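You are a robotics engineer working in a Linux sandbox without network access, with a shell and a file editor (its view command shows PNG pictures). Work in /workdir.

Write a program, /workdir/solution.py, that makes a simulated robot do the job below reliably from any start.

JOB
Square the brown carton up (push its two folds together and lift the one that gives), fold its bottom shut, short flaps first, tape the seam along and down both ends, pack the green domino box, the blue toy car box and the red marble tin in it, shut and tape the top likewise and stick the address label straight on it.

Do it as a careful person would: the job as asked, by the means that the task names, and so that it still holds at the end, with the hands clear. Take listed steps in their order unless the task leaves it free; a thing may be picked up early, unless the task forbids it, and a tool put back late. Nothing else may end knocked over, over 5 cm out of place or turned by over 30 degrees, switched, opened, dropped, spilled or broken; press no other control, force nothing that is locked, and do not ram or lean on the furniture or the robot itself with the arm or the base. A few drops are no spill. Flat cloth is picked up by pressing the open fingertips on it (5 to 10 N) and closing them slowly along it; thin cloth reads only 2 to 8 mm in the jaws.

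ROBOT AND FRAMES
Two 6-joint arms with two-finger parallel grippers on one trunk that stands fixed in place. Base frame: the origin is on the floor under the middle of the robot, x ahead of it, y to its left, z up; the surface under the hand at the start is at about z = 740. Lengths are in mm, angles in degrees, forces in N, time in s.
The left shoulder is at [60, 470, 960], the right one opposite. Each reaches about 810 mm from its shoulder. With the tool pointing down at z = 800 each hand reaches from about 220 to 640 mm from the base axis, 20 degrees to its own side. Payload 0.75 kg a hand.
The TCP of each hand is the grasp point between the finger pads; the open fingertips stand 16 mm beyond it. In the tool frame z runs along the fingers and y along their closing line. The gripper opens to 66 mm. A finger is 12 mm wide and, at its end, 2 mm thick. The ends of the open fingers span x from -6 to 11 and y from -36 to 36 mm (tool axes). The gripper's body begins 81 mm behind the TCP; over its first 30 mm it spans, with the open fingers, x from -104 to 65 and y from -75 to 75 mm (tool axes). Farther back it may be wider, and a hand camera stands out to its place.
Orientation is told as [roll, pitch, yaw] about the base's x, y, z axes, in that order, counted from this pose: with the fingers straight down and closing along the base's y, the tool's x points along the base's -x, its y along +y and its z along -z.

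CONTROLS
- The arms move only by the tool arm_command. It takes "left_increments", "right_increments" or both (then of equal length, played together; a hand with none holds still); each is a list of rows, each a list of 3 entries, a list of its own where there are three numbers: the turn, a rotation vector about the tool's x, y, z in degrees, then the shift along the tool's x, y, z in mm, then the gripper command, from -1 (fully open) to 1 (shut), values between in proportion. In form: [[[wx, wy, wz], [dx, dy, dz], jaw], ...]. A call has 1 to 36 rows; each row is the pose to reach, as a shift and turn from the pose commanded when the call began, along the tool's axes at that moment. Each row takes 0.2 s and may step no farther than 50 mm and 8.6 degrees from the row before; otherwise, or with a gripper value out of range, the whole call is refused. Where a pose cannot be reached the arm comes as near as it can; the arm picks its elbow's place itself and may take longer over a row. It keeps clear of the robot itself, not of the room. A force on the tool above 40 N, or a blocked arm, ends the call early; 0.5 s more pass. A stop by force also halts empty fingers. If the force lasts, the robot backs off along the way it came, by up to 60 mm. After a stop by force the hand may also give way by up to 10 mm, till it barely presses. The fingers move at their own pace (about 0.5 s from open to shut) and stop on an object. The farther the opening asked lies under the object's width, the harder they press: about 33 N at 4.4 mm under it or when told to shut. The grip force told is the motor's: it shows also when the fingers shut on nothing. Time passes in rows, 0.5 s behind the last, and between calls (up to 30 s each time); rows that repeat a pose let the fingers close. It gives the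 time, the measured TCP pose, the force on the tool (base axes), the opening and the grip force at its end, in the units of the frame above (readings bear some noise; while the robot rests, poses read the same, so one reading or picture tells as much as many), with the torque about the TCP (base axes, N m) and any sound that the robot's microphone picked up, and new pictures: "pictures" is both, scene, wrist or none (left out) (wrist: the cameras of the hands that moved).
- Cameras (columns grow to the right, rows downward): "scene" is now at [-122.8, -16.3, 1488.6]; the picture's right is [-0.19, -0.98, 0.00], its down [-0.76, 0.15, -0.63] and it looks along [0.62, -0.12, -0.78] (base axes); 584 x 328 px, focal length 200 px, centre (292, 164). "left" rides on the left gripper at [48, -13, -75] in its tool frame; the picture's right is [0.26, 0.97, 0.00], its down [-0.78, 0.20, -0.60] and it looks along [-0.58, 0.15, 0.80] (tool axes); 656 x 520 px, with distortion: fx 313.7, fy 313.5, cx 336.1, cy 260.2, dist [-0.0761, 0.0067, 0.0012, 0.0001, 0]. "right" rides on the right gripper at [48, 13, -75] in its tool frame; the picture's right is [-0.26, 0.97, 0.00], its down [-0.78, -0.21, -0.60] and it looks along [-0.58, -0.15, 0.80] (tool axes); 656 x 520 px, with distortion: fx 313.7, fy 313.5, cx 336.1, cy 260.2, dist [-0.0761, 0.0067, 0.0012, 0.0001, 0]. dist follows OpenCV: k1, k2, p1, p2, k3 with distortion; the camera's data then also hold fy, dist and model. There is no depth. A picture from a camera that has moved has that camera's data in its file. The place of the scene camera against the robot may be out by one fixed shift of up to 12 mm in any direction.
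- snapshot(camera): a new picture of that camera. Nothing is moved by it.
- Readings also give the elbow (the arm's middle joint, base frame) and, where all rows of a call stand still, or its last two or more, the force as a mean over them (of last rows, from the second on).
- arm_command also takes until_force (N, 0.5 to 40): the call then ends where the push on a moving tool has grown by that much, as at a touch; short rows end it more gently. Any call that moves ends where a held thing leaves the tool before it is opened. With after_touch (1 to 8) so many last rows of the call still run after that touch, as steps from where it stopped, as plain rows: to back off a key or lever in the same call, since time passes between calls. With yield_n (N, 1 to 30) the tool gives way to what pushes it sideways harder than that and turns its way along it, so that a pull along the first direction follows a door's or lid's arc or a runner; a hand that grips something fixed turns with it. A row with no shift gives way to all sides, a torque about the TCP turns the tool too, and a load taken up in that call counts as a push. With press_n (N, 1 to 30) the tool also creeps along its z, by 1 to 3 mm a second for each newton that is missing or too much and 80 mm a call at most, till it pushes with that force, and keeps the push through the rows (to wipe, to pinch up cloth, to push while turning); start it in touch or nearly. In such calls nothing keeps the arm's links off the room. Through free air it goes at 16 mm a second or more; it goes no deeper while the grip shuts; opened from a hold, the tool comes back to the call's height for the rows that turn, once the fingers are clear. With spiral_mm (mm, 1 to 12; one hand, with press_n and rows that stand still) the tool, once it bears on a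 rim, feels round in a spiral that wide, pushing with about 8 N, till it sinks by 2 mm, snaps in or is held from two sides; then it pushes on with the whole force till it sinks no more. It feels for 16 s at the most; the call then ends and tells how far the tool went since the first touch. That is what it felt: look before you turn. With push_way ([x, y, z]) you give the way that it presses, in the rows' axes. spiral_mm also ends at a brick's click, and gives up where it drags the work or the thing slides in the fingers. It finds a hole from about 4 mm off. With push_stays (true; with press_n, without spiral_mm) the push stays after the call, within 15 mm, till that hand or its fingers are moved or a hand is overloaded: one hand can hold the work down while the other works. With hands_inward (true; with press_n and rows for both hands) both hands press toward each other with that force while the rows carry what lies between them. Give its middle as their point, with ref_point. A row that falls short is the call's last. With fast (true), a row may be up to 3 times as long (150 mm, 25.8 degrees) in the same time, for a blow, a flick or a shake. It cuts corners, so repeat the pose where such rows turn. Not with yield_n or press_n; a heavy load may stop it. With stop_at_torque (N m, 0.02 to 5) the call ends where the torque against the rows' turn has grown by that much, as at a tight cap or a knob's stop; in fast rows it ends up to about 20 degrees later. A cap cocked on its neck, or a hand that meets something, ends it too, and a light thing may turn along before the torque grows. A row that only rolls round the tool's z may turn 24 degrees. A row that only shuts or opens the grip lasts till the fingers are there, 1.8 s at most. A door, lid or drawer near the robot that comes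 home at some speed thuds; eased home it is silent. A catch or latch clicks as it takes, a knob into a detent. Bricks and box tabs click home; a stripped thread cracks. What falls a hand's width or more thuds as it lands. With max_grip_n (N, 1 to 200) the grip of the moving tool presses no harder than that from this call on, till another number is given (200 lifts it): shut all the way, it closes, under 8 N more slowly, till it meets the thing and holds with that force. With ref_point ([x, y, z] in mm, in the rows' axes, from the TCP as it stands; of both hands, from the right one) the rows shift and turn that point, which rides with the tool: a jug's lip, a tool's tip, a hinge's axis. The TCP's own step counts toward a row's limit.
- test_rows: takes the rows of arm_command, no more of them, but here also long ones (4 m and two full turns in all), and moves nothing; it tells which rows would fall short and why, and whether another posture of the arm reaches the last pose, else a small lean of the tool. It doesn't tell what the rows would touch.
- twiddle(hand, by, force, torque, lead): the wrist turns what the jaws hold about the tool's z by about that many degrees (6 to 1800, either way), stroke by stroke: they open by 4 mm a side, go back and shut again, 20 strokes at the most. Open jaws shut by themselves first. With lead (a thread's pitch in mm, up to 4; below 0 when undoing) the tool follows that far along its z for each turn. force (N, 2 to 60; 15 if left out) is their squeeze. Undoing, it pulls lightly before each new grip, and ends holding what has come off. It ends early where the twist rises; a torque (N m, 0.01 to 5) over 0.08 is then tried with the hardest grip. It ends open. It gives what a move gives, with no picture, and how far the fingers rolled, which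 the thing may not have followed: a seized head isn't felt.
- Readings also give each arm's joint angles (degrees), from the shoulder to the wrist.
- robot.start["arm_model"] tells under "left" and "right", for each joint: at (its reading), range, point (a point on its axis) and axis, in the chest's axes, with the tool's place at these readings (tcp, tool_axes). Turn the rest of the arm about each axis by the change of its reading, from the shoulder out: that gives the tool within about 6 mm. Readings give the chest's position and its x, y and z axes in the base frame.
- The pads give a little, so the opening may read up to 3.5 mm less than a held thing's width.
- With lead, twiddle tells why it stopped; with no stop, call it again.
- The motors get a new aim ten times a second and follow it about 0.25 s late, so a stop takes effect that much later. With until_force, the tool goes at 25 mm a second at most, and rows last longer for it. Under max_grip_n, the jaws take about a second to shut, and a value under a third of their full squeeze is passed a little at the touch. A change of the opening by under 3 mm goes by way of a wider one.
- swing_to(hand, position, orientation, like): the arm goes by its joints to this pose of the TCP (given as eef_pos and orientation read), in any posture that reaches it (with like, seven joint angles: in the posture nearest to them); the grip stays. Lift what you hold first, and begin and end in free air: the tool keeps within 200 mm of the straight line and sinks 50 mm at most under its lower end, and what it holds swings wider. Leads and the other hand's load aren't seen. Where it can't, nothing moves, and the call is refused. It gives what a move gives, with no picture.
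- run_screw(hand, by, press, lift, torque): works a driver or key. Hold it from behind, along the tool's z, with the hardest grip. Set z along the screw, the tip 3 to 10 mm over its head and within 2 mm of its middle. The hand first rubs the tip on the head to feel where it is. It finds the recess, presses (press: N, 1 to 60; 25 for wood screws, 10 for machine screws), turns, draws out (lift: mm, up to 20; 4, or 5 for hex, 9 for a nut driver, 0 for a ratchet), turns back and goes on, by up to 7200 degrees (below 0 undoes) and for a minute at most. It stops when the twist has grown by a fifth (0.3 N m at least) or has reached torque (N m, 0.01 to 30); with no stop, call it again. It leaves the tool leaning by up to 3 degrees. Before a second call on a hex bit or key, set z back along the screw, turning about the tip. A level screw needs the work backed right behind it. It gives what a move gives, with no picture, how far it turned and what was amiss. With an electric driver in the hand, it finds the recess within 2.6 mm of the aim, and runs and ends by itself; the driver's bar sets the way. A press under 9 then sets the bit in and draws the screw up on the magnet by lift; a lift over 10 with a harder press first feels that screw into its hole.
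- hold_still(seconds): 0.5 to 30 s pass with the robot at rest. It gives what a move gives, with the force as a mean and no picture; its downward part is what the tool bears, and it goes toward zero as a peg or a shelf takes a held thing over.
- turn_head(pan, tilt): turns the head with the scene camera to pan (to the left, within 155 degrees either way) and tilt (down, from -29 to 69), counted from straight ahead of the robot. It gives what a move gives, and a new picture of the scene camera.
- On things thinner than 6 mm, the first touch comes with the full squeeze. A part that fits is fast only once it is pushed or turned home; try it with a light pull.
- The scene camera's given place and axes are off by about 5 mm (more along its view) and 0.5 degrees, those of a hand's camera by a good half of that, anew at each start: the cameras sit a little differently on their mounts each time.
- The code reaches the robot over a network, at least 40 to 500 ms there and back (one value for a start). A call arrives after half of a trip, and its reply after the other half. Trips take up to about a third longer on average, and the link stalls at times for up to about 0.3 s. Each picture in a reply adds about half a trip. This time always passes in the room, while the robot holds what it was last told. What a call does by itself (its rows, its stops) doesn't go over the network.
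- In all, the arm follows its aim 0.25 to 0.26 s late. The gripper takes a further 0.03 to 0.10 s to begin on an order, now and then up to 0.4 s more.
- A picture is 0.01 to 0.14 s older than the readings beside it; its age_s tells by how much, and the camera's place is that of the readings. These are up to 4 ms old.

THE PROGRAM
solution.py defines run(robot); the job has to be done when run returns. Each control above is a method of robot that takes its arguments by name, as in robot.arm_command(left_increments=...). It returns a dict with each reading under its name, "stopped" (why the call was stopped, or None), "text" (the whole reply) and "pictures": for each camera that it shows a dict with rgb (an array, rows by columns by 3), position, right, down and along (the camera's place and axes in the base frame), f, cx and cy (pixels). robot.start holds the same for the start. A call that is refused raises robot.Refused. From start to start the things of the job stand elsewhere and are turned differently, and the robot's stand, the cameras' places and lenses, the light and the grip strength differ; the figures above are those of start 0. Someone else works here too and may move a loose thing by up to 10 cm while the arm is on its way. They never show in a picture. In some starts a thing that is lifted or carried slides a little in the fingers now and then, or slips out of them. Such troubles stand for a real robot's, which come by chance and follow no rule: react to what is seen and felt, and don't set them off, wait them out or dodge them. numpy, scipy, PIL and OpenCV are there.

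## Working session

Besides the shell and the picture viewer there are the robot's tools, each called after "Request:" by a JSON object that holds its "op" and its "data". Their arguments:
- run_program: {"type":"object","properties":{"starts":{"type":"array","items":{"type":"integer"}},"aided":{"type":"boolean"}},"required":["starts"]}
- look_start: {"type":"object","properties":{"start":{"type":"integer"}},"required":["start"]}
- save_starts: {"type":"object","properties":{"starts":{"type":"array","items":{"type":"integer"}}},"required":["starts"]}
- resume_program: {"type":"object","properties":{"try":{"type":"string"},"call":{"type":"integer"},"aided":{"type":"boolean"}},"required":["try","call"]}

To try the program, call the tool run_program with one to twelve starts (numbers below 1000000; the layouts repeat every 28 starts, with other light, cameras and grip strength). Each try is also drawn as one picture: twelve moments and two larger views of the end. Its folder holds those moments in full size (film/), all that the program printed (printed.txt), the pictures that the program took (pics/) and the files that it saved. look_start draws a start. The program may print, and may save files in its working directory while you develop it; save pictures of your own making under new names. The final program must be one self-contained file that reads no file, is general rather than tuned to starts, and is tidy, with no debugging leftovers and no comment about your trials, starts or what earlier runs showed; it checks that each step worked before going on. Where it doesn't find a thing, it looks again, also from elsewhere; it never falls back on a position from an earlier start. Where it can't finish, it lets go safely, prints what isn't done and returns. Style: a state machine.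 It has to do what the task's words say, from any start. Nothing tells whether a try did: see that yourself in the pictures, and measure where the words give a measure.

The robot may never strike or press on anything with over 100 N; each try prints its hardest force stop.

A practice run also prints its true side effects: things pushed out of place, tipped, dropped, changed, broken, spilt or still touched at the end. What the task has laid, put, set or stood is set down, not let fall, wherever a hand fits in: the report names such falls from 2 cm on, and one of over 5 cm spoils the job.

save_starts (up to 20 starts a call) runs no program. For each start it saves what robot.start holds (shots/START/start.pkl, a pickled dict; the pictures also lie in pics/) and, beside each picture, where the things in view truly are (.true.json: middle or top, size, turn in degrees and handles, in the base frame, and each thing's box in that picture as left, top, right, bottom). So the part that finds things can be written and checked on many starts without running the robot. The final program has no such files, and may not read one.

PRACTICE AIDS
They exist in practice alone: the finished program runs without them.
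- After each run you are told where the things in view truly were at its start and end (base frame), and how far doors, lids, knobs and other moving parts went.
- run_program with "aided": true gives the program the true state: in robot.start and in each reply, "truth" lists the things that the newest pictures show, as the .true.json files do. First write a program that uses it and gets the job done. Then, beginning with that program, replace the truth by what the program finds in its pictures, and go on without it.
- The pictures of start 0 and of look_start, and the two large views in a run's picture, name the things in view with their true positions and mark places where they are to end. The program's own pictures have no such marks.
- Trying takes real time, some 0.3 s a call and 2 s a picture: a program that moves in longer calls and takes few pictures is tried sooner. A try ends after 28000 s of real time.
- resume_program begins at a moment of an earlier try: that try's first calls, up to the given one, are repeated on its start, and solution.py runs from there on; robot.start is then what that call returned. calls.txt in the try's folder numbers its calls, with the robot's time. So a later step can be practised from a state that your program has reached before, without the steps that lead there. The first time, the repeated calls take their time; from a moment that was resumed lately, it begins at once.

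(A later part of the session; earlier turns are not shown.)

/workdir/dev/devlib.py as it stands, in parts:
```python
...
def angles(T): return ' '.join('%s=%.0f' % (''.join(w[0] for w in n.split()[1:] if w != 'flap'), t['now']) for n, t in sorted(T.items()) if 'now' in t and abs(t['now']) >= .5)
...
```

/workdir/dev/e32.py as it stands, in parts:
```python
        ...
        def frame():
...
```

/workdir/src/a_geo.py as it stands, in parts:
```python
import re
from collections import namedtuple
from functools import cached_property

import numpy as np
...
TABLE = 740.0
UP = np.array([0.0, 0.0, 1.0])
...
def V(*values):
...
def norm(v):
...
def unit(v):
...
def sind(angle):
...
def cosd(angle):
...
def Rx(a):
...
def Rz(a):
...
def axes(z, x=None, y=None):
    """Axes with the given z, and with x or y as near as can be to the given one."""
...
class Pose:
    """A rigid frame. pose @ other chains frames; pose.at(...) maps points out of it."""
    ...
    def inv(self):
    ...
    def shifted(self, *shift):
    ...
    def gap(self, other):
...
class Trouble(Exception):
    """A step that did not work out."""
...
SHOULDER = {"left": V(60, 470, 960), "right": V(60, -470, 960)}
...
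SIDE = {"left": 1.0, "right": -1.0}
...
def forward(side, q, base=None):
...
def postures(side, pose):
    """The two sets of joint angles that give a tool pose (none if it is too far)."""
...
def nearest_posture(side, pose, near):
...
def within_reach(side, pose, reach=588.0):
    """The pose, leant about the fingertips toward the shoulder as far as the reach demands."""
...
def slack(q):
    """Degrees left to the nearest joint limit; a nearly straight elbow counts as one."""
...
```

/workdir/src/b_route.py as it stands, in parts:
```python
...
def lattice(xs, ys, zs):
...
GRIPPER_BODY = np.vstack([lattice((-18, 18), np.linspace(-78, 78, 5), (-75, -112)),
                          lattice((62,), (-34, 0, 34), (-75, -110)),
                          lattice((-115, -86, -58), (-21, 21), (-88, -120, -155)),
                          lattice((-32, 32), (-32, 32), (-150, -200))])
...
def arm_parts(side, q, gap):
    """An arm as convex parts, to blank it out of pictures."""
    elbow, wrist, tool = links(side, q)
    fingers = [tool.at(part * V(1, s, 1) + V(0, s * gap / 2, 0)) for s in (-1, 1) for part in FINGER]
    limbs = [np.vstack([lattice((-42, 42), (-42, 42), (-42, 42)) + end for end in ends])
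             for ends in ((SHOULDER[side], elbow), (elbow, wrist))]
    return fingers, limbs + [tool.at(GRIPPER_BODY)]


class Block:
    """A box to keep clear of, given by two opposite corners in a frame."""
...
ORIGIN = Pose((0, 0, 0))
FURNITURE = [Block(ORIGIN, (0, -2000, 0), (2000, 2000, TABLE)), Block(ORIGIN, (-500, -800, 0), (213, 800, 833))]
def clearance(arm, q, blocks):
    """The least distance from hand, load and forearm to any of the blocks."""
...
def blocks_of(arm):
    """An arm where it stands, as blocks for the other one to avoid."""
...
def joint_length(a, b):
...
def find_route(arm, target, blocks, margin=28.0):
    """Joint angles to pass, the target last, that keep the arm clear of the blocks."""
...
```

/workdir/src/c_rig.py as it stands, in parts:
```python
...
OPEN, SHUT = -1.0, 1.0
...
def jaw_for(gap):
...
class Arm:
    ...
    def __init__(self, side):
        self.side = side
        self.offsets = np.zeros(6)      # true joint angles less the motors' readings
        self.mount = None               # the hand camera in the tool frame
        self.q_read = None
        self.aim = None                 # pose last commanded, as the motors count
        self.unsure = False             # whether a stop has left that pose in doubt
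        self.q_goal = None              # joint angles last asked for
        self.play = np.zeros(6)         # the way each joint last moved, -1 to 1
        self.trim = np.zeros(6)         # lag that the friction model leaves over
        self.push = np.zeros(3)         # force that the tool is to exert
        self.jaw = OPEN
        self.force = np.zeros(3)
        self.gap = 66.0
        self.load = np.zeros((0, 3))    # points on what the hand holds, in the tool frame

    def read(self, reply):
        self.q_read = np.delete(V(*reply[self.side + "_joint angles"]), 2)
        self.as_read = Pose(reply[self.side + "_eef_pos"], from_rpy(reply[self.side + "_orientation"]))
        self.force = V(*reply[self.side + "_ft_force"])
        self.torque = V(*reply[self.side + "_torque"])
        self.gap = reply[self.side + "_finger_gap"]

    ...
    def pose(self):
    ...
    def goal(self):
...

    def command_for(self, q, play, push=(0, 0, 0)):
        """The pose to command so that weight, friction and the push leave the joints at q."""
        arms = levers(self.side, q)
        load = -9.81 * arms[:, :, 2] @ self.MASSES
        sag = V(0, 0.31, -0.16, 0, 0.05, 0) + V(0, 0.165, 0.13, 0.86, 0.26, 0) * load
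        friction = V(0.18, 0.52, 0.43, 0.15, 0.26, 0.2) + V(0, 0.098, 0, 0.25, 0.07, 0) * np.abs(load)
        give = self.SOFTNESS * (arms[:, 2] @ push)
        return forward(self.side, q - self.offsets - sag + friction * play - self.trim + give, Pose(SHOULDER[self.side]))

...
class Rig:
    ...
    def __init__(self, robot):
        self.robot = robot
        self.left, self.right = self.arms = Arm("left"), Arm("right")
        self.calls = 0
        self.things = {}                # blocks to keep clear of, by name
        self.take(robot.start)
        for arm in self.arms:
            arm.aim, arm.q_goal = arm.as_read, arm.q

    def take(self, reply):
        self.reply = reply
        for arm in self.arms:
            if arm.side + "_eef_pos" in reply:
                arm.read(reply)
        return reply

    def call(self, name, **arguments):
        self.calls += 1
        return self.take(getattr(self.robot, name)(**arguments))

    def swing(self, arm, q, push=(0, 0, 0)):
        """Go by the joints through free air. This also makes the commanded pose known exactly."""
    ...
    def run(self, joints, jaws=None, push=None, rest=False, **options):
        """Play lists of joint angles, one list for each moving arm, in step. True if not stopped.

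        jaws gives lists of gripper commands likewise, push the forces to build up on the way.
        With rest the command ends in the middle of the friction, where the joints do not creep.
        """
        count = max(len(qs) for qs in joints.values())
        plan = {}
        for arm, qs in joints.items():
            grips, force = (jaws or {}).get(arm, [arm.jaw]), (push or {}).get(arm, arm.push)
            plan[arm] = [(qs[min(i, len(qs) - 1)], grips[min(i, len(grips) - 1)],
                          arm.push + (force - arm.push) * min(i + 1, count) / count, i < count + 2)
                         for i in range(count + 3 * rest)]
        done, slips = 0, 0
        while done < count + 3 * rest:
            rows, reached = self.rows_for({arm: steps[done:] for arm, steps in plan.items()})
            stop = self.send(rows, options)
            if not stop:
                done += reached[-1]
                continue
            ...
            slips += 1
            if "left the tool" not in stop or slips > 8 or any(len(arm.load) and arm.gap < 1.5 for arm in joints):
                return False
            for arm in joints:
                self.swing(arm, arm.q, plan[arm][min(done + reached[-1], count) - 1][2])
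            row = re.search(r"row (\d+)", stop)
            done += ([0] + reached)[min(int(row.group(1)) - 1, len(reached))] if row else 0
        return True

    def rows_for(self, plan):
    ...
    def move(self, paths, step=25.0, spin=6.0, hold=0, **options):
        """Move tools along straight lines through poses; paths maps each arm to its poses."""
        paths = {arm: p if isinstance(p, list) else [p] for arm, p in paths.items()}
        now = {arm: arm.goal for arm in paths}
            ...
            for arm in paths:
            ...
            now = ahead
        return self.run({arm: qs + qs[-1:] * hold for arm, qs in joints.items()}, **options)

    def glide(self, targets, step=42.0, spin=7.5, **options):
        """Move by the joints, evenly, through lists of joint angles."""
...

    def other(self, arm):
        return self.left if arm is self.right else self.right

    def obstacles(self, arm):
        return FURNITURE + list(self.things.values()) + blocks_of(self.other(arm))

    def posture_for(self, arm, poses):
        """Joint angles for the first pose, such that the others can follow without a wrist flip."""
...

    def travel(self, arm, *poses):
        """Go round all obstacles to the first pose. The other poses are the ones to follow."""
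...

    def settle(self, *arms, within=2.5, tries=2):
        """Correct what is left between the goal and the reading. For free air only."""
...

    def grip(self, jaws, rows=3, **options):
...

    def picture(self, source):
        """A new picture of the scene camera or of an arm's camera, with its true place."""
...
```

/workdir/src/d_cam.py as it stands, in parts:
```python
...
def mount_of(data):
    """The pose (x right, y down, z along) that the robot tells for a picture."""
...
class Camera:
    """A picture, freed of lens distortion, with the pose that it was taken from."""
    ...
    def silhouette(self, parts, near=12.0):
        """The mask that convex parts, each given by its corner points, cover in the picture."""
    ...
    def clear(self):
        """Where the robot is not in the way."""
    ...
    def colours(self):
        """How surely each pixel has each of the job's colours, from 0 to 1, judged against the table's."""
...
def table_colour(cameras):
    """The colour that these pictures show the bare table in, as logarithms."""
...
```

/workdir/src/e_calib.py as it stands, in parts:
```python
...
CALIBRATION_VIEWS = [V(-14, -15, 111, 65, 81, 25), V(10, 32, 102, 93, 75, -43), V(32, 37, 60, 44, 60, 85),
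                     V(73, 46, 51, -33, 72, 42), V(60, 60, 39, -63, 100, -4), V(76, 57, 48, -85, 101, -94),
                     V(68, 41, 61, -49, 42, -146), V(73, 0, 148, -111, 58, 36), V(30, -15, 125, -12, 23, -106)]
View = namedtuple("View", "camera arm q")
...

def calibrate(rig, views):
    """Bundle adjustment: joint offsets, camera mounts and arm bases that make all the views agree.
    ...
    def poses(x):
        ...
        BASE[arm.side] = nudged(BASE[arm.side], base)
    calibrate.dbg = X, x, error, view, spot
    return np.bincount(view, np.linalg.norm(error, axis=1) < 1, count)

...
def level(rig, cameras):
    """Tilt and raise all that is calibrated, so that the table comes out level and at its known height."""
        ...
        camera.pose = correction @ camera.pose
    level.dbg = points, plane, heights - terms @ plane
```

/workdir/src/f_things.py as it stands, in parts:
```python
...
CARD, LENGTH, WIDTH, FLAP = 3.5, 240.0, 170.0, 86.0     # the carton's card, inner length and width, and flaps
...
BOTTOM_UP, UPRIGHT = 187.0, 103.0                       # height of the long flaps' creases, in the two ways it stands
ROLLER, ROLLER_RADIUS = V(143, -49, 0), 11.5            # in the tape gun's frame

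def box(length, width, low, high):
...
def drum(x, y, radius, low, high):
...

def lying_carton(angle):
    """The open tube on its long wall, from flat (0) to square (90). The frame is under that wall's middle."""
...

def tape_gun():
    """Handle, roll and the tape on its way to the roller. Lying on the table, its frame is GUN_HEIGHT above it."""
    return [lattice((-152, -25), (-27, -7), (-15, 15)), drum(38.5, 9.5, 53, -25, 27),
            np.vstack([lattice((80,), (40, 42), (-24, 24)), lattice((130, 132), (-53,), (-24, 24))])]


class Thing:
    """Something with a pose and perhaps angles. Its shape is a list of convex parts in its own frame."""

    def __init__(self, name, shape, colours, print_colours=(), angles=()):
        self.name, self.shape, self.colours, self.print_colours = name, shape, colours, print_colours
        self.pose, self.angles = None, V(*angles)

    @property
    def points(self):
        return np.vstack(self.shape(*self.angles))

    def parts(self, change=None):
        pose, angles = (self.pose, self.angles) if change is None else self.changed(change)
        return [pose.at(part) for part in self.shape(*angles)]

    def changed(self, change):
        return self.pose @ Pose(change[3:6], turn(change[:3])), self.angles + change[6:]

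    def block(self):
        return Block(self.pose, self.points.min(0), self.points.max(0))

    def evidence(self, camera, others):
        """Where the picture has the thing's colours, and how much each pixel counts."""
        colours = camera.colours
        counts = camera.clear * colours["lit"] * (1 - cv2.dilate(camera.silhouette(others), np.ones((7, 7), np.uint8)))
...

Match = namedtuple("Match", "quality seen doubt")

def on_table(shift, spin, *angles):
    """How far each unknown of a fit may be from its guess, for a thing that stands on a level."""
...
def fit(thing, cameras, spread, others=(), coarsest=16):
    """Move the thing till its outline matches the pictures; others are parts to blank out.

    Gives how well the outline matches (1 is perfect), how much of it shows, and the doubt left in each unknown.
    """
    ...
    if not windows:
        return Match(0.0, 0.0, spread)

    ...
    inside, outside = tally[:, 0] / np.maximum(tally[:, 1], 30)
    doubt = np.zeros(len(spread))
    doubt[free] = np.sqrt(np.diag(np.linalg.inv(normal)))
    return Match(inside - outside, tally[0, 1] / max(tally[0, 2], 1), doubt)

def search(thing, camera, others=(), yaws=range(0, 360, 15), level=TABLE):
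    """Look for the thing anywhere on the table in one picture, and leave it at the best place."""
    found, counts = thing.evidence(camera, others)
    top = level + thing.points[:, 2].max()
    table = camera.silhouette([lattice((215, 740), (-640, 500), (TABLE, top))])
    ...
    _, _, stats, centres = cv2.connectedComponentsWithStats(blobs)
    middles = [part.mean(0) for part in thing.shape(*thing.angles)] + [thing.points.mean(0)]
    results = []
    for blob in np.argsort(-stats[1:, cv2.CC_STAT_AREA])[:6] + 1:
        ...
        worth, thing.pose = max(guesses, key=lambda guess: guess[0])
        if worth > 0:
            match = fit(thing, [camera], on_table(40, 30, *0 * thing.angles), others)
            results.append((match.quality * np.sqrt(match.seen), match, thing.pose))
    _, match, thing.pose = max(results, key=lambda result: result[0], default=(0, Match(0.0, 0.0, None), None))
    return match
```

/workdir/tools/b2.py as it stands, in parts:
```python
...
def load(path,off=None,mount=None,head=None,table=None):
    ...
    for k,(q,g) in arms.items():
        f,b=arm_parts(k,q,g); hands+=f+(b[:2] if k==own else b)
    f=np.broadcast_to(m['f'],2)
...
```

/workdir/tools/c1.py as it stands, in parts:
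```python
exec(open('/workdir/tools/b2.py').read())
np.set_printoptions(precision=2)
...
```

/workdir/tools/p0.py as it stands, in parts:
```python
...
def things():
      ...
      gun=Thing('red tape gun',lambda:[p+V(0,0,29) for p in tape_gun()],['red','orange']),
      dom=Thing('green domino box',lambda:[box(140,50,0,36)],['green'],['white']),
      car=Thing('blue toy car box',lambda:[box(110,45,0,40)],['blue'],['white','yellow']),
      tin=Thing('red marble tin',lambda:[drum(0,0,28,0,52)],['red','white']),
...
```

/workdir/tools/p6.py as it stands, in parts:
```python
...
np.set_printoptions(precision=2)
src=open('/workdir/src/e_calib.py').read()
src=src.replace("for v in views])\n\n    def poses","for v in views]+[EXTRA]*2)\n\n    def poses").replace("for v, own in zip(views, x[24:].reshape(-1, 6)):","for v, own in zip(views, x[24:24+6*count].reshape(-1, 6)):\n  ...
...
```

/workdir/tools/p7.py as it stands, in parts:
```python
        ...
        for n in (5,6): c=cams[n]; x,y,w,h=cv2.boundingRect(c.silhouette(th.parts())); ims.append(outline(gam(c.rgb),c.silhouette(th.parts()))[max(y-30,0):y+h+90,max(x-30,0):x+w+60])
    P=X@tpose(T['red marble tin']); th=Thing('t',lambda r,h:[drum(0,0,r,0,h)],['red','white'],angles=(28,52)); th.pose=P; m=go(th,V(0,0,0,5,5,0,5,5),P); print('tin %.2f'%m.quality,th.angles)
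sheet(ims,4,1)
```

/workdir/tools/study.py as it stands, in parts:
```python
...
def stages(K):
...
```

```bash
cd /workdir; python - <<'EOF'
s=open('/workdir/src/c_rig.py').read()
s=s.replace('''        self.mount = None               # the hand camera in the tool frame
''','''        self.mount = None               # the hand camera in the tool frame
        self.table_colour = None        # as that camera sees it
''')
s=s.replace('''        self.load = np.zeros((0, 3))    # points on what the hand holds, in the tool frame
''','''        self.held = None                # the thing in the fingers
        self.hold = None                # its pose in the tool frame
''')
s=s.replace('''        self.torque = V(*reply[self.side + "_torque"])
''','')
s=s.replace('''    def command_for(self''','''    @property
    def tips(self):
        return self.pose.at(0, 0, 16)

    @property
    def load(self):
        """Points on what the hand holds, in the tool frame."""
        return self.hold.at(self.held.bulk) if self.held else np.zeros((0, 3))

    def command_for(self''')
s=s.replace('''        self.calls = 0
        self.things = {}                # blocks to keep clear of, by name
''','''        self.things = []                # what stands on the table
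        self.fences = []                # further blocks to keep out of
        self.head = ORIGIN              # correction to the told pose of the scene camera
        self.table_colour = None        # as that camera sees it
''').replace("        self.calls += 1\n","")
s=s.replace('''            arm.aim, arm.q_goal = arm.as_read, arm.q

    def take''','''            arm.aim, arm.q_goal = arm.as_read, arm.q
            arm.mount = arm.as_read.inv() @ mount_of(robot.start["pictures"][arm.side])

    def take''')
s=s.replace('''        self.reply = reply
        for arm in self.arms:
            if arm.side + "_eef_pos" in reply:
                arm.read(reply)
''','''        for arm in self.arms:
            if arm.side + "_eef_pos" in reply:
                arm.read(reply)
                if arm.held:
                    arm.held.pose = arm.pose @ arm.hold
''')
s=s.replace("in step. True if not stopped.","in step. Trouble if that is stopped.")
s=s.replace('''            if "left the tool" not in stop or slips > 8 or any(len(arm.load) and arm.gap < 1.5 for arm in joints):
                return False
''','''            if "left the tool" not in stop or slips > 8 or any(arm.held and arm.gap < arm.held.width / 2 for arm in joints):
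                raise Trouble("a move was stopped: " + stop.splitlines()[0])
''').replace('''if row else 0
        return True
''','''if row else 0
''')
s=s.replace('''"""Move tools along straight lines through poses; paths maps each arm to its poses."""
''','''"""Move tools along straight lines. paths maps arms to their poses, or is a list of such maps."""
        if isinstance(paths, list):
            paths = {arm: [stage[arm] for stage in paths] for arm in paths[0]}
''').replace("        return self.run({arm: qs + qs[-1:]","        self.run({arm: qs + qs[-1:]")
a=s.index("    def glide("); b=s.index("    def other(")
s=s[:a]+'''    def glide(self, arm, stops, step=42.0, spin=7.5, **options):
        """Move by the joints, evenly, through a list of joint angles."""
        joints, q = [], arm.q_goal
        for stop in stops:
            probe = [forward(arm.side, q + t * (stop - q)) for t in np.linspace(0, 1, 9)]
            parts = max(max(np.divide(a.gap(b), (step, spin))) for a, b in zip(probe, probe[1:])) * 8
            parts = int(np.ceil(max(parts, np.abs(stop - q).max() / 10, 1)))
            joints += [q + t * (stop - q) for t in np.arange(1, parts + 1) / parts]
            q = stop
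        self.run({arm: joints}, **options)

'''+s[b:]
s=s.replace('''        return FURNITURE + list(self.things.values()) + blocks_of(self.other(arm))''','''        return self.surroundings() + blocks_of(self.other(arm))''')
s=s.replace('''    def obstacles(self, arm):''','''    def standing(self, *but):
        """The things with a known place that are in no hand."""
        return [t for t in self.things if t.pose and t not in but + (self.left.held, self.right.held)]

    def surroundings(self, *but):
        return FURNITURE + self.fences + [thing.block() for thing in self.standing(*but)]

    def obstacles(self, arm):''')
a=s.index("    def travel("); b=s.index("    def settle(")
s=s[:a]+'''    def travel(self, arm, *poses, jaw=None):
        """Go round all obstacles to the first pose, or to joint angles. The other poses are the ones to follow."""
        target = self.posture_for(arm, poses) if isinstance(poses[0], Pose) else poses[0]
        self.glide(arm, find_route(arm, target, self.obstacles(arm)), rest=not arm.unsure)
        if arm.unsure:
            self.swing(arm, target, arm.push)
        if jaw not in (None, arm.jaw):
            self.grip({arm: jaw})

'''+s[b:]
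a=s.index("    def picture(")
s=s[:a]+'''    def press(self, forces, rows=3):
        self.run({arm: [arm.q_goal] * rows for arm in forces}, push=forces)

    def picture(self, arm=None):
        """A new picture of an arm's camera, or of the scene camera, with its true place."""
        name = arm.side if arm else "scene"
        data = self.call("snapshot", camera=name)["pictures"][name]
        hands = []
        for each in self.arms:
            fingers, limbs, body = arm_parts(each.side, each.q, each.gap)
            hands += fingers + limbs + [body] * (each is not arm)
        return Camera(data, arm.pose @ arm.mount if arm else self.head @ mount_of(data), hands, (arm or self).table_colour)
'''
open('/workdir/src/c_rig.py','w').write(s)
s=open('/workdir/src/b_route.py').read()
s=s.replace("return fingers, limbs + [tool.at(GRIPPER_BODY)]","return fingers, limbs, tool.at(GRIPPER_BODY)").replace("An arm as convex parts, to blank it out of pictures.","Fingers, limbs and gripper body as convex parts, to blank them out of pictures.")
open('/workdir/src/b_route.py','w').write(s)
s=open('/workdir/tools/b2.py').read()
s=s.replace("f,b=arm_parts(k,q,g); hands+=f+(b[:2] if k==own else b)","f,l,b=arm_parts(k,q,g); hands+=f+l+[b]*(k!=own)")
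open('/workdir/tools/b2.py','w').write(s)

s=open('/workdir/src/f_things.py').read()
a=s.index('def tape_gun'); b=s.index('    def parts(self')
s=s[:a]+'''def tape_gun():
    """Handle, roll and the tape on its way to the roller, with the gun lying on its side."""
    return [lattice((-152, -25), (-27, -7), (14, 44)), drum(38.5, 9.5, 53, 4, 56),
            np.vstack([lattice((80,), (40, 42), (5, 53)), lattice((130, 132), (-53,), (5, 53))])]


class Thing:
    """Something with a pose and perhaps angles. Its shape is a list of convex parts in its own frame.

    width is what it reads in the fingers, and unseen are points of it that do not show in its colours.
    """

    def __init__(self, name, shape, colours, print_colours=(), angles=(), width=0.0, unseen=()):
        self.name, self.shape, self.colours, self.print_colours = name, shape, colours, print_colours
        self.width, self.unseen = width, np.reshape(unseen, (-1, 3))
        self.pose, self.angles = None, V(*angles)

    @property
    def points(self):
        return np.vstack(self.shape(*self.angles))

    @property
    def bulk(self):
        return np.vstack([self.points, self.unseen])

    @property
    def middle(self):
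        return self.pose.at((self.points.min(0) + self.points.max(0)) / 2)

'''+s[b:]
s=s.replace("return Block(self.pose, self.points.min(0), self.points.max(0))","return Block(self.pose, self.bulk.min(0), self.bulk.max(0))")
s=s.replace("V(143, -49, 0), 11.5 ","V(143, -49, 29), 11.5")
s=s.replace("Match = namedtuple(\"Match\", \"quality seen doubt\")","Match = namedtuple(\"Match\", \"quality seen\")").replace("Match(0.0, 0.0, spread)","Match(0.0, 0.0)").replace("Match(0.0, 0.0, None)","Match(0.0, 0.0)")
s=s.replace('''    doubt = np.zeros(len(spread))
    doubt[free] = np.sqrt(np.diag(np.linalg.inv(normal)))
''','').replace("max(tally[0, 2], 1), doubt)","max(tally[0, 2], 1))").replace("Gives how well the outline matches (1 is perfect), how much of it shows, and the doubt left in each unknown.","Gives how well the outline matches (1 is perfect), and how much of it shows.")
s=s.replace('''    middles = [part.mean(0) for part in thing.shape(*thing.angles)] + [thing.points.mean(0)]
    results = []''','''    middles = [part.mean(0) for part in thing.shape(*thing.angles)[:2]] + [thing.points.mean(0)]
    results = [(0.0, Match(0.0, 0.0), thing.pose)]''').replace(", default=(0, Match(0.0, 0.0), None))",")")
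s=s.replace("        if worth > 0:\n","        if worth > 0.2 * camera.silhouette(thing.parts()).sum():\n")
s=s.replace("    found, counts = thing.evidence(camera, others)\n    top =","    found, counts = thing.evidence(camera, others)\n    top =")
open('/workdir/src/f_things.py','w').write(s)
EOF
cat > src/g_bench.py <<'EOF'

# ---------------------------------------------------------------- looking, picking up and putting down

PARK = V(0, 0, 90, 0, 85, 0)
NO_PUSH = np.zeros(3)
ANY_YAW, FACING_ROBOT = range(0, 360, 15), range(-130, -45, 10)


def slant(lean, x, y):
    """The direction that leans from straight down toward (x, y)."""
    return V(x * sind(lean), y * sind(lean), -cosd(lean))


def hand(frame, tips, pointing, x):
    """The tool pose with the fingertips at a point of a frame, and the tool's z and x along its directions."""
    return frame @ Pose(tips, axes(pointing, x=V(*x))).shifted(0, 0, -16)


def place(x, y, yaw):
    return Pose((x, y, TABLE), Rz(yaw))


class Bench(Rig):
    """The robot with its skills for any loose thing."""

    def park(self, *arms):
        for arm in arms or self.arms:
            self.travel(arm, PARK, jaw=None if arm.held else OPEN)

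    def view(self, arm, target, offset):
        """A hand camera's picture of the target from about that offset, with the target clear of the fingers."""
        obstacles = self.obstacles(arm)
        home = unit(SHOULDER[arm.side] + V(150, 0, 250) - target - offset)
        for eye in target + offset + np.outer((0, 35, 70, 110, 160), home):
            options = []
            for spin in range(0, 360, 15):
                camera = Pose(eye, axes(target - eye, x=V(0, 1, 0.01)) @ Rz(spin) @ Rx(-18))
                options += [q for q in postures(arm.side, camera @ arm.mount.inv())[:1] if slack(q) > 6 and q[4] > 18]
            options.sort(key=lambda q: joint_length(q, V(*q[:3], 0, 70, 0)) + 0.5 * joint_length(q, arm.q_goal))
            for q in options:
                if clearance(arm, q, obstacles) > 30:
                    self.travel(arm, q, jaw=None if arm.held else OPEN)
                    return self.picture(arm)
        raise Trouble("the %s camera cannot get a view" % arm.side)

    def in_the_way(self, thing):
        """Parts of other things that could be taken for this one."""
        return [part for other in self.things if other.pose and other is not thing
                and set(other.colours) & set(thing.colours + ["orange"] * ("brown" in thing.colours)) for part in other.parts()]

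    def confirm(self, thing, cameras, spread, seen=0.3, coarsest=16):
        """Fit the thing to pictures. If they do not bear that out, it is left as it was."""
        before = thing.pose, thing.angles
        match = fit(thing, cameras, spread, self.in_the_way(thing), coarsest)
        if match.quality < 0.6 or match.seen < seen:
            thing.pose, thing.angles = before
        return thing.pose is not before[0]

    def spot(self, thing, camera, yaws=ANY_YAW):
        """Search one picture for the thing. If it is not there, it is left as it was."""
        before = thing.pose
        match = search(thing, camera, self.in_the_way(thing), yaws)
        if match.quality < 0.6 or match.seen < 0.45:
            thing.pose = before
        return thing.pose is not before

    def find(self, thing, yaws=ANY_YAW, scene=None):
        """Search the whole table: from the head, and then from both hands at several places."""
        if scene is None:
            self.park()
        if self.spot(thing, scene or self.picture(), yaws):
            return
        for arm, x, y in ((self.left, 450, 230), (self.right, 450, -400), (self.left, 450, -30), (self.right, 600, -150),
                          (self.left, 300, 200), (self.right, 300, -300)):
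            if self.spot(thing, self.view(arm, V(x, y, TABLE), V(-60, 60 * SIDE[arm.side], 430)), yaws):
                return
            self.park(arm)
        raise Trouble("the %s is not to be found" % thing.name)

    def locate(self, thing, arm, yaws=ANY_YAW):
        """Measure a small thing's pose from close by."""
        for offset in (V(-60, 20, 240), V(-40, 90, 260), V(-130, -30, 280)):
            camera = self.view(arm, thing.middle, offset * V(1, SIDE[arm.side], 1))
            if self.confirm(thing, [camera], on_table(20, 15), seen=0.6):
                return
            self.find(thing, yaws)
        raise Trouble("the %s is not clear to see" % thing.name)

    def has_moved(self, thing, camera, by):
        """Whether a new picture shows that the thing is not where it was measured."""
        before = thing.pose
        match = fit(thing, [camera], on_table(by, 0.6 * by, *0 * thing.angles), self.in_the_way(thing))
        shift = np.linalg.norm(thing.pose.at(thing.points) - before.at(thing.points), axis=1).max()
        if shift < by or match.quality < 0.6:
            thing.pose = before
        return match.seen > 0.15 and (shift >= by or match.quality < 0.45)

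    def room(self, stages, *but):
        """The least clearance over poses of the hands; far below zero if one is out of reach."""
        blocks, least = self.surroundings(*but), 1e3
        for arm in stages[0]:
            try:
                q = self.posture_for(arm, [stage[arm] for stage in stages])
            except Trouble:
                return -1e3
            for stage in stages:
                q = nearest_posture(arm.side, stage[arm], q)
                least = min(least, clearance(arm, q, blocks), 2 * abs(q[4]))
        return least

    def roomiest(self, options, stages_of, *but, enough=15.0):
        """The first option whose poses have room enough, or else the one with most."""
        rooms = []
        for option in options:
            rooms.append((self.room(stages_of(option), *but), option))
            if rooms[-1][0] >= enough:
                break
        return max(rooms, key=lambda pair: pair[0])[1]

    def pick_up(self, arm, thing, grasps, opening, lift):
        """Take a thing by the best of some grasps, which are tool poses in its frame."""
        for _ in range(4):
            self.locate(thing, arm)
            grasp = self.roomiest(grasps, lambda g: [{arm: thing.pose @ g + z * UP} for z in (70, 0)], thing, enough=12)
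            at = thing.pose @ grasp
            self.travel(arm, at + 70 * UP, at)
            self.move({arm: at + 32 * UP})
            self.settle(arm, within=1.5)
            if self.has_moved(thing, self.picture(arm), 6):
                self.move({arm: at + 90 * UP})
                continue
            try:
                self.move({arm: at}, step=6, jaws={arm: [jaw_for(opening)]}, until_force=16)
            except Trouble:
                self.move({arm: arm.goal + 70 * UP})
                continue
            self.settle(arm, within=2)
            self.grip({arm: SHUT})
            if abs(arm.gap - thing.width) < 5:
                arm.held, arm.hold, self.origin = thing, arm.pose.inv() @ thing.pose, thing.pose
                self.move({arm: arm.goal + 20 * UP}, step=5, push={arm: lift * UP})
                self.move({arm: arm.goal + 50 * UP}, step=15)
                return
            self.grip({arm: OPEN})
            self.move({arm: arm.goal + 70 * UP})
        raise Trouble("the %s could not be picked up" % thing.name)

    def let_go(self, arm):
        thing, arm.held = arm.held, None
        self.grip({arm: jaw_for(thing.width + 14)})

    def put_back(self, arm):
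        """Set what the hand holds down where it was taken from."""
        at = self.origin @ arm.hold.inv()
        self.travel(arm, at + 70 * UP, at)
        self.move({arm: at + 12 * UP})
        self.settle(arm)
        self.move({arm: at - UP}, step=3, push={arm: NO_PUSH})
        self.let_go(arm)
        self.move({arm: arm.goal + 80 * UP})

    def back_off(self):
        """Stop pushing, put down what is held, and get the hands clear."""
        for arm in self.arms:
            if arm.held and arm.gap < arm.held.width / 2:
                arm.held.pose, arm.held = None, None
            if clearance(arm, arm.q, self.obstacles(arm)) < 25:
                if not arm.held and arm.gap < 30:
                    self.grip({arm: jaw_for(min(arm.gap + 20, 36))})
                away = arm.goal.shifted(0, 0, -25)
                self.move({arm: [within_reach(arm.side, away + z * UP) for z in (5, 60)]}, step=10, push={arm: NO_PUSH})
        for arm in self.arms:
            if arm.held:
                self.put_back(arm)
        self.park()
EOF
cat > src/h_job.py <<'EOF'

# ---------------------------------------------------------------- the job

FOLDING_PLACE = place(370, -60, -90)        # both hands reach the carton's ends from above
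TAPING_PLACE = place(410, -78, -42)         # the gun clears the robot's stand at the near end
PACKING_PLACE = place(382, -57, -36)        # both hands reach the long walls, and inside
BACK_OF_TABLE = Block(ORIGIN, (700, -500, 0), (1000, 400, 1030))
ALL_LOOSE_THINGS = Block(ORIGIN, (0, -800, 0), (1000, 800, 825))


class Job(Bench):
    """The state machine. Each state looks, acts and checks, and gives the next state."""

    def __init__(self, robot):
        super().__init__(robot)
        self.carton = Thing("carton", lying_carton, ["brown"], angles=[2])
        self.gun = Thing("tape gun", tape_gun, ["red", "orange"], width=22, unseen=drum(*ROLLER[:2], 13, 0, 58))
        self.dominoes = Thing("domino box", partial(cuboid, 140, 50, 36), ["green"], ["white"], width=49)
        self.car = Thing("toy car box", partial(cuboid, 110, 45, 40), ["blue"], ["white", "yellow"], width=44)
        self.tin = Thing("marble tin", tin, ["red", "white"], width=55)
        self.label = Thing("label", label, ["white"], unseen=lattice((-60, 60), (-27, 92), (0, 75)))
        self.things = [self.carton, self.gun, self.dominoes, self.car, self.label, self.tin]
        self.crease = BOTTOM_UP
        self.tries = Counter()

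    # ------------------------------------------------------------ getting to know the cell

    def calibrate(self):
        self.fences = [BACK_OF_TABLE, ALL_LOOSE_THINGS]
        self.park()
        views = [View(self.picture(), None, None)]
        for arm in self.arms:
            for q in CALIBRATION_VIEWS:
                self.travel(arm, q)
                views.append(View(self.picture(arm), arm, arm.q))
            self.park(arm)
        shared = adjust_bundle(self, views)
        for owner, arm in ((self, None), (self.left, self.left), (self.right, self.right)):
            cameras = [view.camera for view in views if view.arm is arm]
            owner.table_colour = table_colour(cameras)
            for camera in cameras:
                camera.table_colour = owner.table_colour
        level(self, [view.camera for view in views[1:]])
        if np.sum(shared[1:] < 15) > 4:
            raise Trouble("the cameras share too little to be calibrated")
        return "survey"

    def survey(self):
        scene = self.picture()
        for thing in self.things:
            self.find(thing, FACING_ROBOT if thing in (self.carton, self.label) else ANY_YAW, scene)
        self.fences = [BACK_OF_TABLE]
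        return "lift_fold"

    def look_at_carton(self, *angle_doubts):
        """Measure the carton's pose and angles from both sides. Gives the pictures."""
        for offset in (V(-80, 230, 330), V(-30, 180, 380), V(-140, 260, 300)):
            cameras = [self.view(arm, self.carton.middle, offset * V(1, SIDE[arm.side], 1)) for arm in self.arms]
            cameras.append(self.picture())
            if self.confirm(self.carton, cameras, on_table(25, 12, *angle_doubts), coarsest=32):
                return cameras
            self.find(self.carton, self.carton.pose.yaw + np.arange(-80, 81, 10))
        raise Trouble("the carton is not as expected")

    # ------------------------------------------------------------ squaring the carton

    def squaring(self, flat, angle):
        """Where the tube lies at this angle. It slides along as it opens, so that the left hand has room to lean."""
        return flat.shifted(0.75 * WIDTH * (1 - cosd(angle)), 0, 0)

    def behind_fold(self, tube, angle, away=0):
        """The left hand against the fold that stays on the table, leaning clear of the rising wall."""
        lean = np.interp(angle, (30, 60, 88), (14, 26, 50))
        return hand(tube, (-LENGTH / 2 - 6 * cosd(lean) - away, 0, 11 * sind(lean) - 3), slant(lean, 1, 0), (-1, 0, 0))

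    def lift_fold(self):
        """Push the two folds together and lift the one that gives, far enough for the creases to take a set."""
        self.look_at_carton(15)
        if self.carton.angles[0] > 11:
            return "square"
        left, right, flat = self.left, self.right, self.carton.pose
        along = flat.R[:, 0]

        def hands(angle, away=0, rise=0):
            tube = self.squaring(flat, angle)
            fold = (LENGTH / 2 + WIDTH * cosd(angle) + CARD * sind(angle) + 6 + away, 0, max(WIDTH * sind(angle) - 5, 1))
            return {left: self.behind_fold(tube, angle, away) + rise * UP,
                    right: hand(tube, fold, slant(14, -1, 0), (1, 0, 0)) + rise * UP}

        def bend(*stages):
            for angle, force in stages:
                self.move(hands(angle), step=6, spin=3, push={left: force * along, right: -force * along})

        for arm in self.arms:
            self.travel(arm, hands(0, 8, 70)[arm], hands(0)[arm], hands(80)[arm], jaw=SHUT)
        self.move(hands(0, 8, 22))
        self.settle(left, right, within=1.5)
        if self.has_moved(self.carton, self.picture(), 14):
            raise Trouble("the carton has been moved")
        self.move([hands(0, 8), hands(0)], step=5)
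        self.press({left: 29 * along, right: -29 * along}, rows=8)
        span = norm(right.tips - left.tips)
        bend((9, 29), (18, 22), (25, 16), (32, 12))
        gave = span - norm(right.tips - left.tips) > 7
        if gave:
            bend((40, 9), (55, 6), (70, 4), (80, 3), (65, 3), (50, 2), (35, 1), (18, 0))
        else:
            bend((18, 8), (0, 0))
        rest = 18 if gave else 0
        self.move([hands(rest, 10), hands(rest, 12, 70)], step=10)
        self.carton.pose, self.carton.angles = self.squaring(flat, rest), V(rest + 2)
        if not gave:
            raise Trouble("the fold did not give")
        return "square"

    def square(self):
        """Bend the tube on past square, so that it springs back to square."""
        self.look_at_carton(20)
        start = self.carton.angles[0]
        if start > 83:
            return "stand_up"
        if start < 11:
            return "lift_fold"
        left, right = self.left, self.right
        flat = self.carton.pose.shifted(-0.75 * WIDTH * (1 - cosd(start)), 0, 0)

        def corner(angle, depth, away=0):
            """The open right hand round the rising fold, its upper finger that deep in the top wall."""
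            rise, wall = np.interp(angle, (90, 135), (45, 56)), V(cosd(angle), 0, sind(angle))
            fold = V(LENGTH / 2, 0, CARD) + WIDTH * wall + CARD * V(wall[2], 0, -wall[0])
            below = (66 * cosd(rise) + depth - CARD * (1 + wall[0])) / wall[2] if angle > 78 else np.interp(angle, (20, 78), (22, 46))
            lower = fold - below * (wall if angle > rise else V(cosd(rise), 0, sind(rise)))
            tube = self.squaring(flat, min(angle, 88)) if start < 60 else self.carton.pose
            return hand(tube, lower + V(away - 33 * sind(rise), 0, 33 * cosd(rise)), slant(90 - rise, -1, 0), (0, -1, 0))

        def holder(angle, away=0):
            return self.behind_fold(self.squaring(flat, angle) if start < 60 else self.carton.pose, angle, away)

        most = 137 + 5 * self.tries["square"]
        self.travel(right, corner(start, -10, 35) + 50 * UP, corner(start, 0), corner(most, 6), jaw=OPEN)
        self.travel(left, holder(start, 8) + 60 * UP, holder(start), holder(88), jaw=SHUT)
        self.move({left: holder(start, 8) + 15 * UP, right: corner(start, -10, 35)})
        self.settle(left, right)
        self.move({left: [holder(start, 8), holder(start)], right: [corner(start, -10, 18), corner(start, -10)]}, step=6)
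        self.move([{left: holder(angle), right: corner(angle, 4)} for angle in np.linspace(start, 88, 12)], step=8, spin=4)
        self.move({right: corner(90, 11)}, step=3)
        self.move({left: [left.goal.shifted(0, 0, -20), left.goal.shifted(0, 0, -110) + 40 * UP]}, step=12)
        self.carton.pose, self.carton.angles = self.squaring(flat, 88) if start < 60 else self.carton.pose, V(88)
        self.park(left)
        self.move({right: [corner(angle, np.interp(angle, (90, 115), (11, 6))) for angle in np.linspace(90, most, 12)]}, step=8)
        self.move({right: [corner(angle, -3) for angle in np.linspace(most, 84, 12)]}, step=8)
        self.move({right: [corner(84, -15, 15), corner(84, -15, 60) + 40 * UP]}, step=10)
        self.look_at_carton(20)
        if self.carton.angles[0] < 83:
            raise Trouble("the carton does not stay square")
        return "stand_up"
EOF
python - <<'EOF'
s=open('/workdir/src/a_geo.py').read()
s=s.replace("from collections import namedtuple\nfrom functools import cached_property\n","from collections import Counter, namedtuple\nfrom functools import cached_property, partial\n")
open('/workdir/src/a_geo.py','w').write(s)
s=open('/workdir/src/f_things.py').read()
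s=s.replace('''def lying_carton''','''def cuboid(length, width, height):
    return [box(length, width, 0, height)]


def tin():
    return [drum(0, 0, 27.5, 0, 52)]


def label():
    """The label as it sticks out of its feeder."""
    return [box(92, 100, 75, 75.2)]


def lying_carton''')
open('/workdir/src/f_things.py','w').write(s)
s=open('/workdir/src/e_calib.py').read()
s=s.replace("def calibrate(","def adjust_bundle(").replace("    calibrate.dbg = X, x, error, view, spot\n","").replace("    level.dbg = points, plane, heights - terms @ plane\n","")
open('/workdir/src/e_calib.py','w').write(s)
EOF
cat > src/y_run.py <<'EOF'

    # ------------------------------------------------------------ running the states

    def work(self, state):
        while state != "done":
            try:
                state = getattr(self, state)()
            except (Trouble, self.robot.Refused) as trouble:
                print("%s: %s" % (state, trouble))
                self.tries[state] += 1
                self.back_off()
                if self.tries[state] > 3:
                    print("Not done:", state)
                    return


def run(robot):
    Job(robot).work("calibrate")
EOF
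```

```text
(no output)
```

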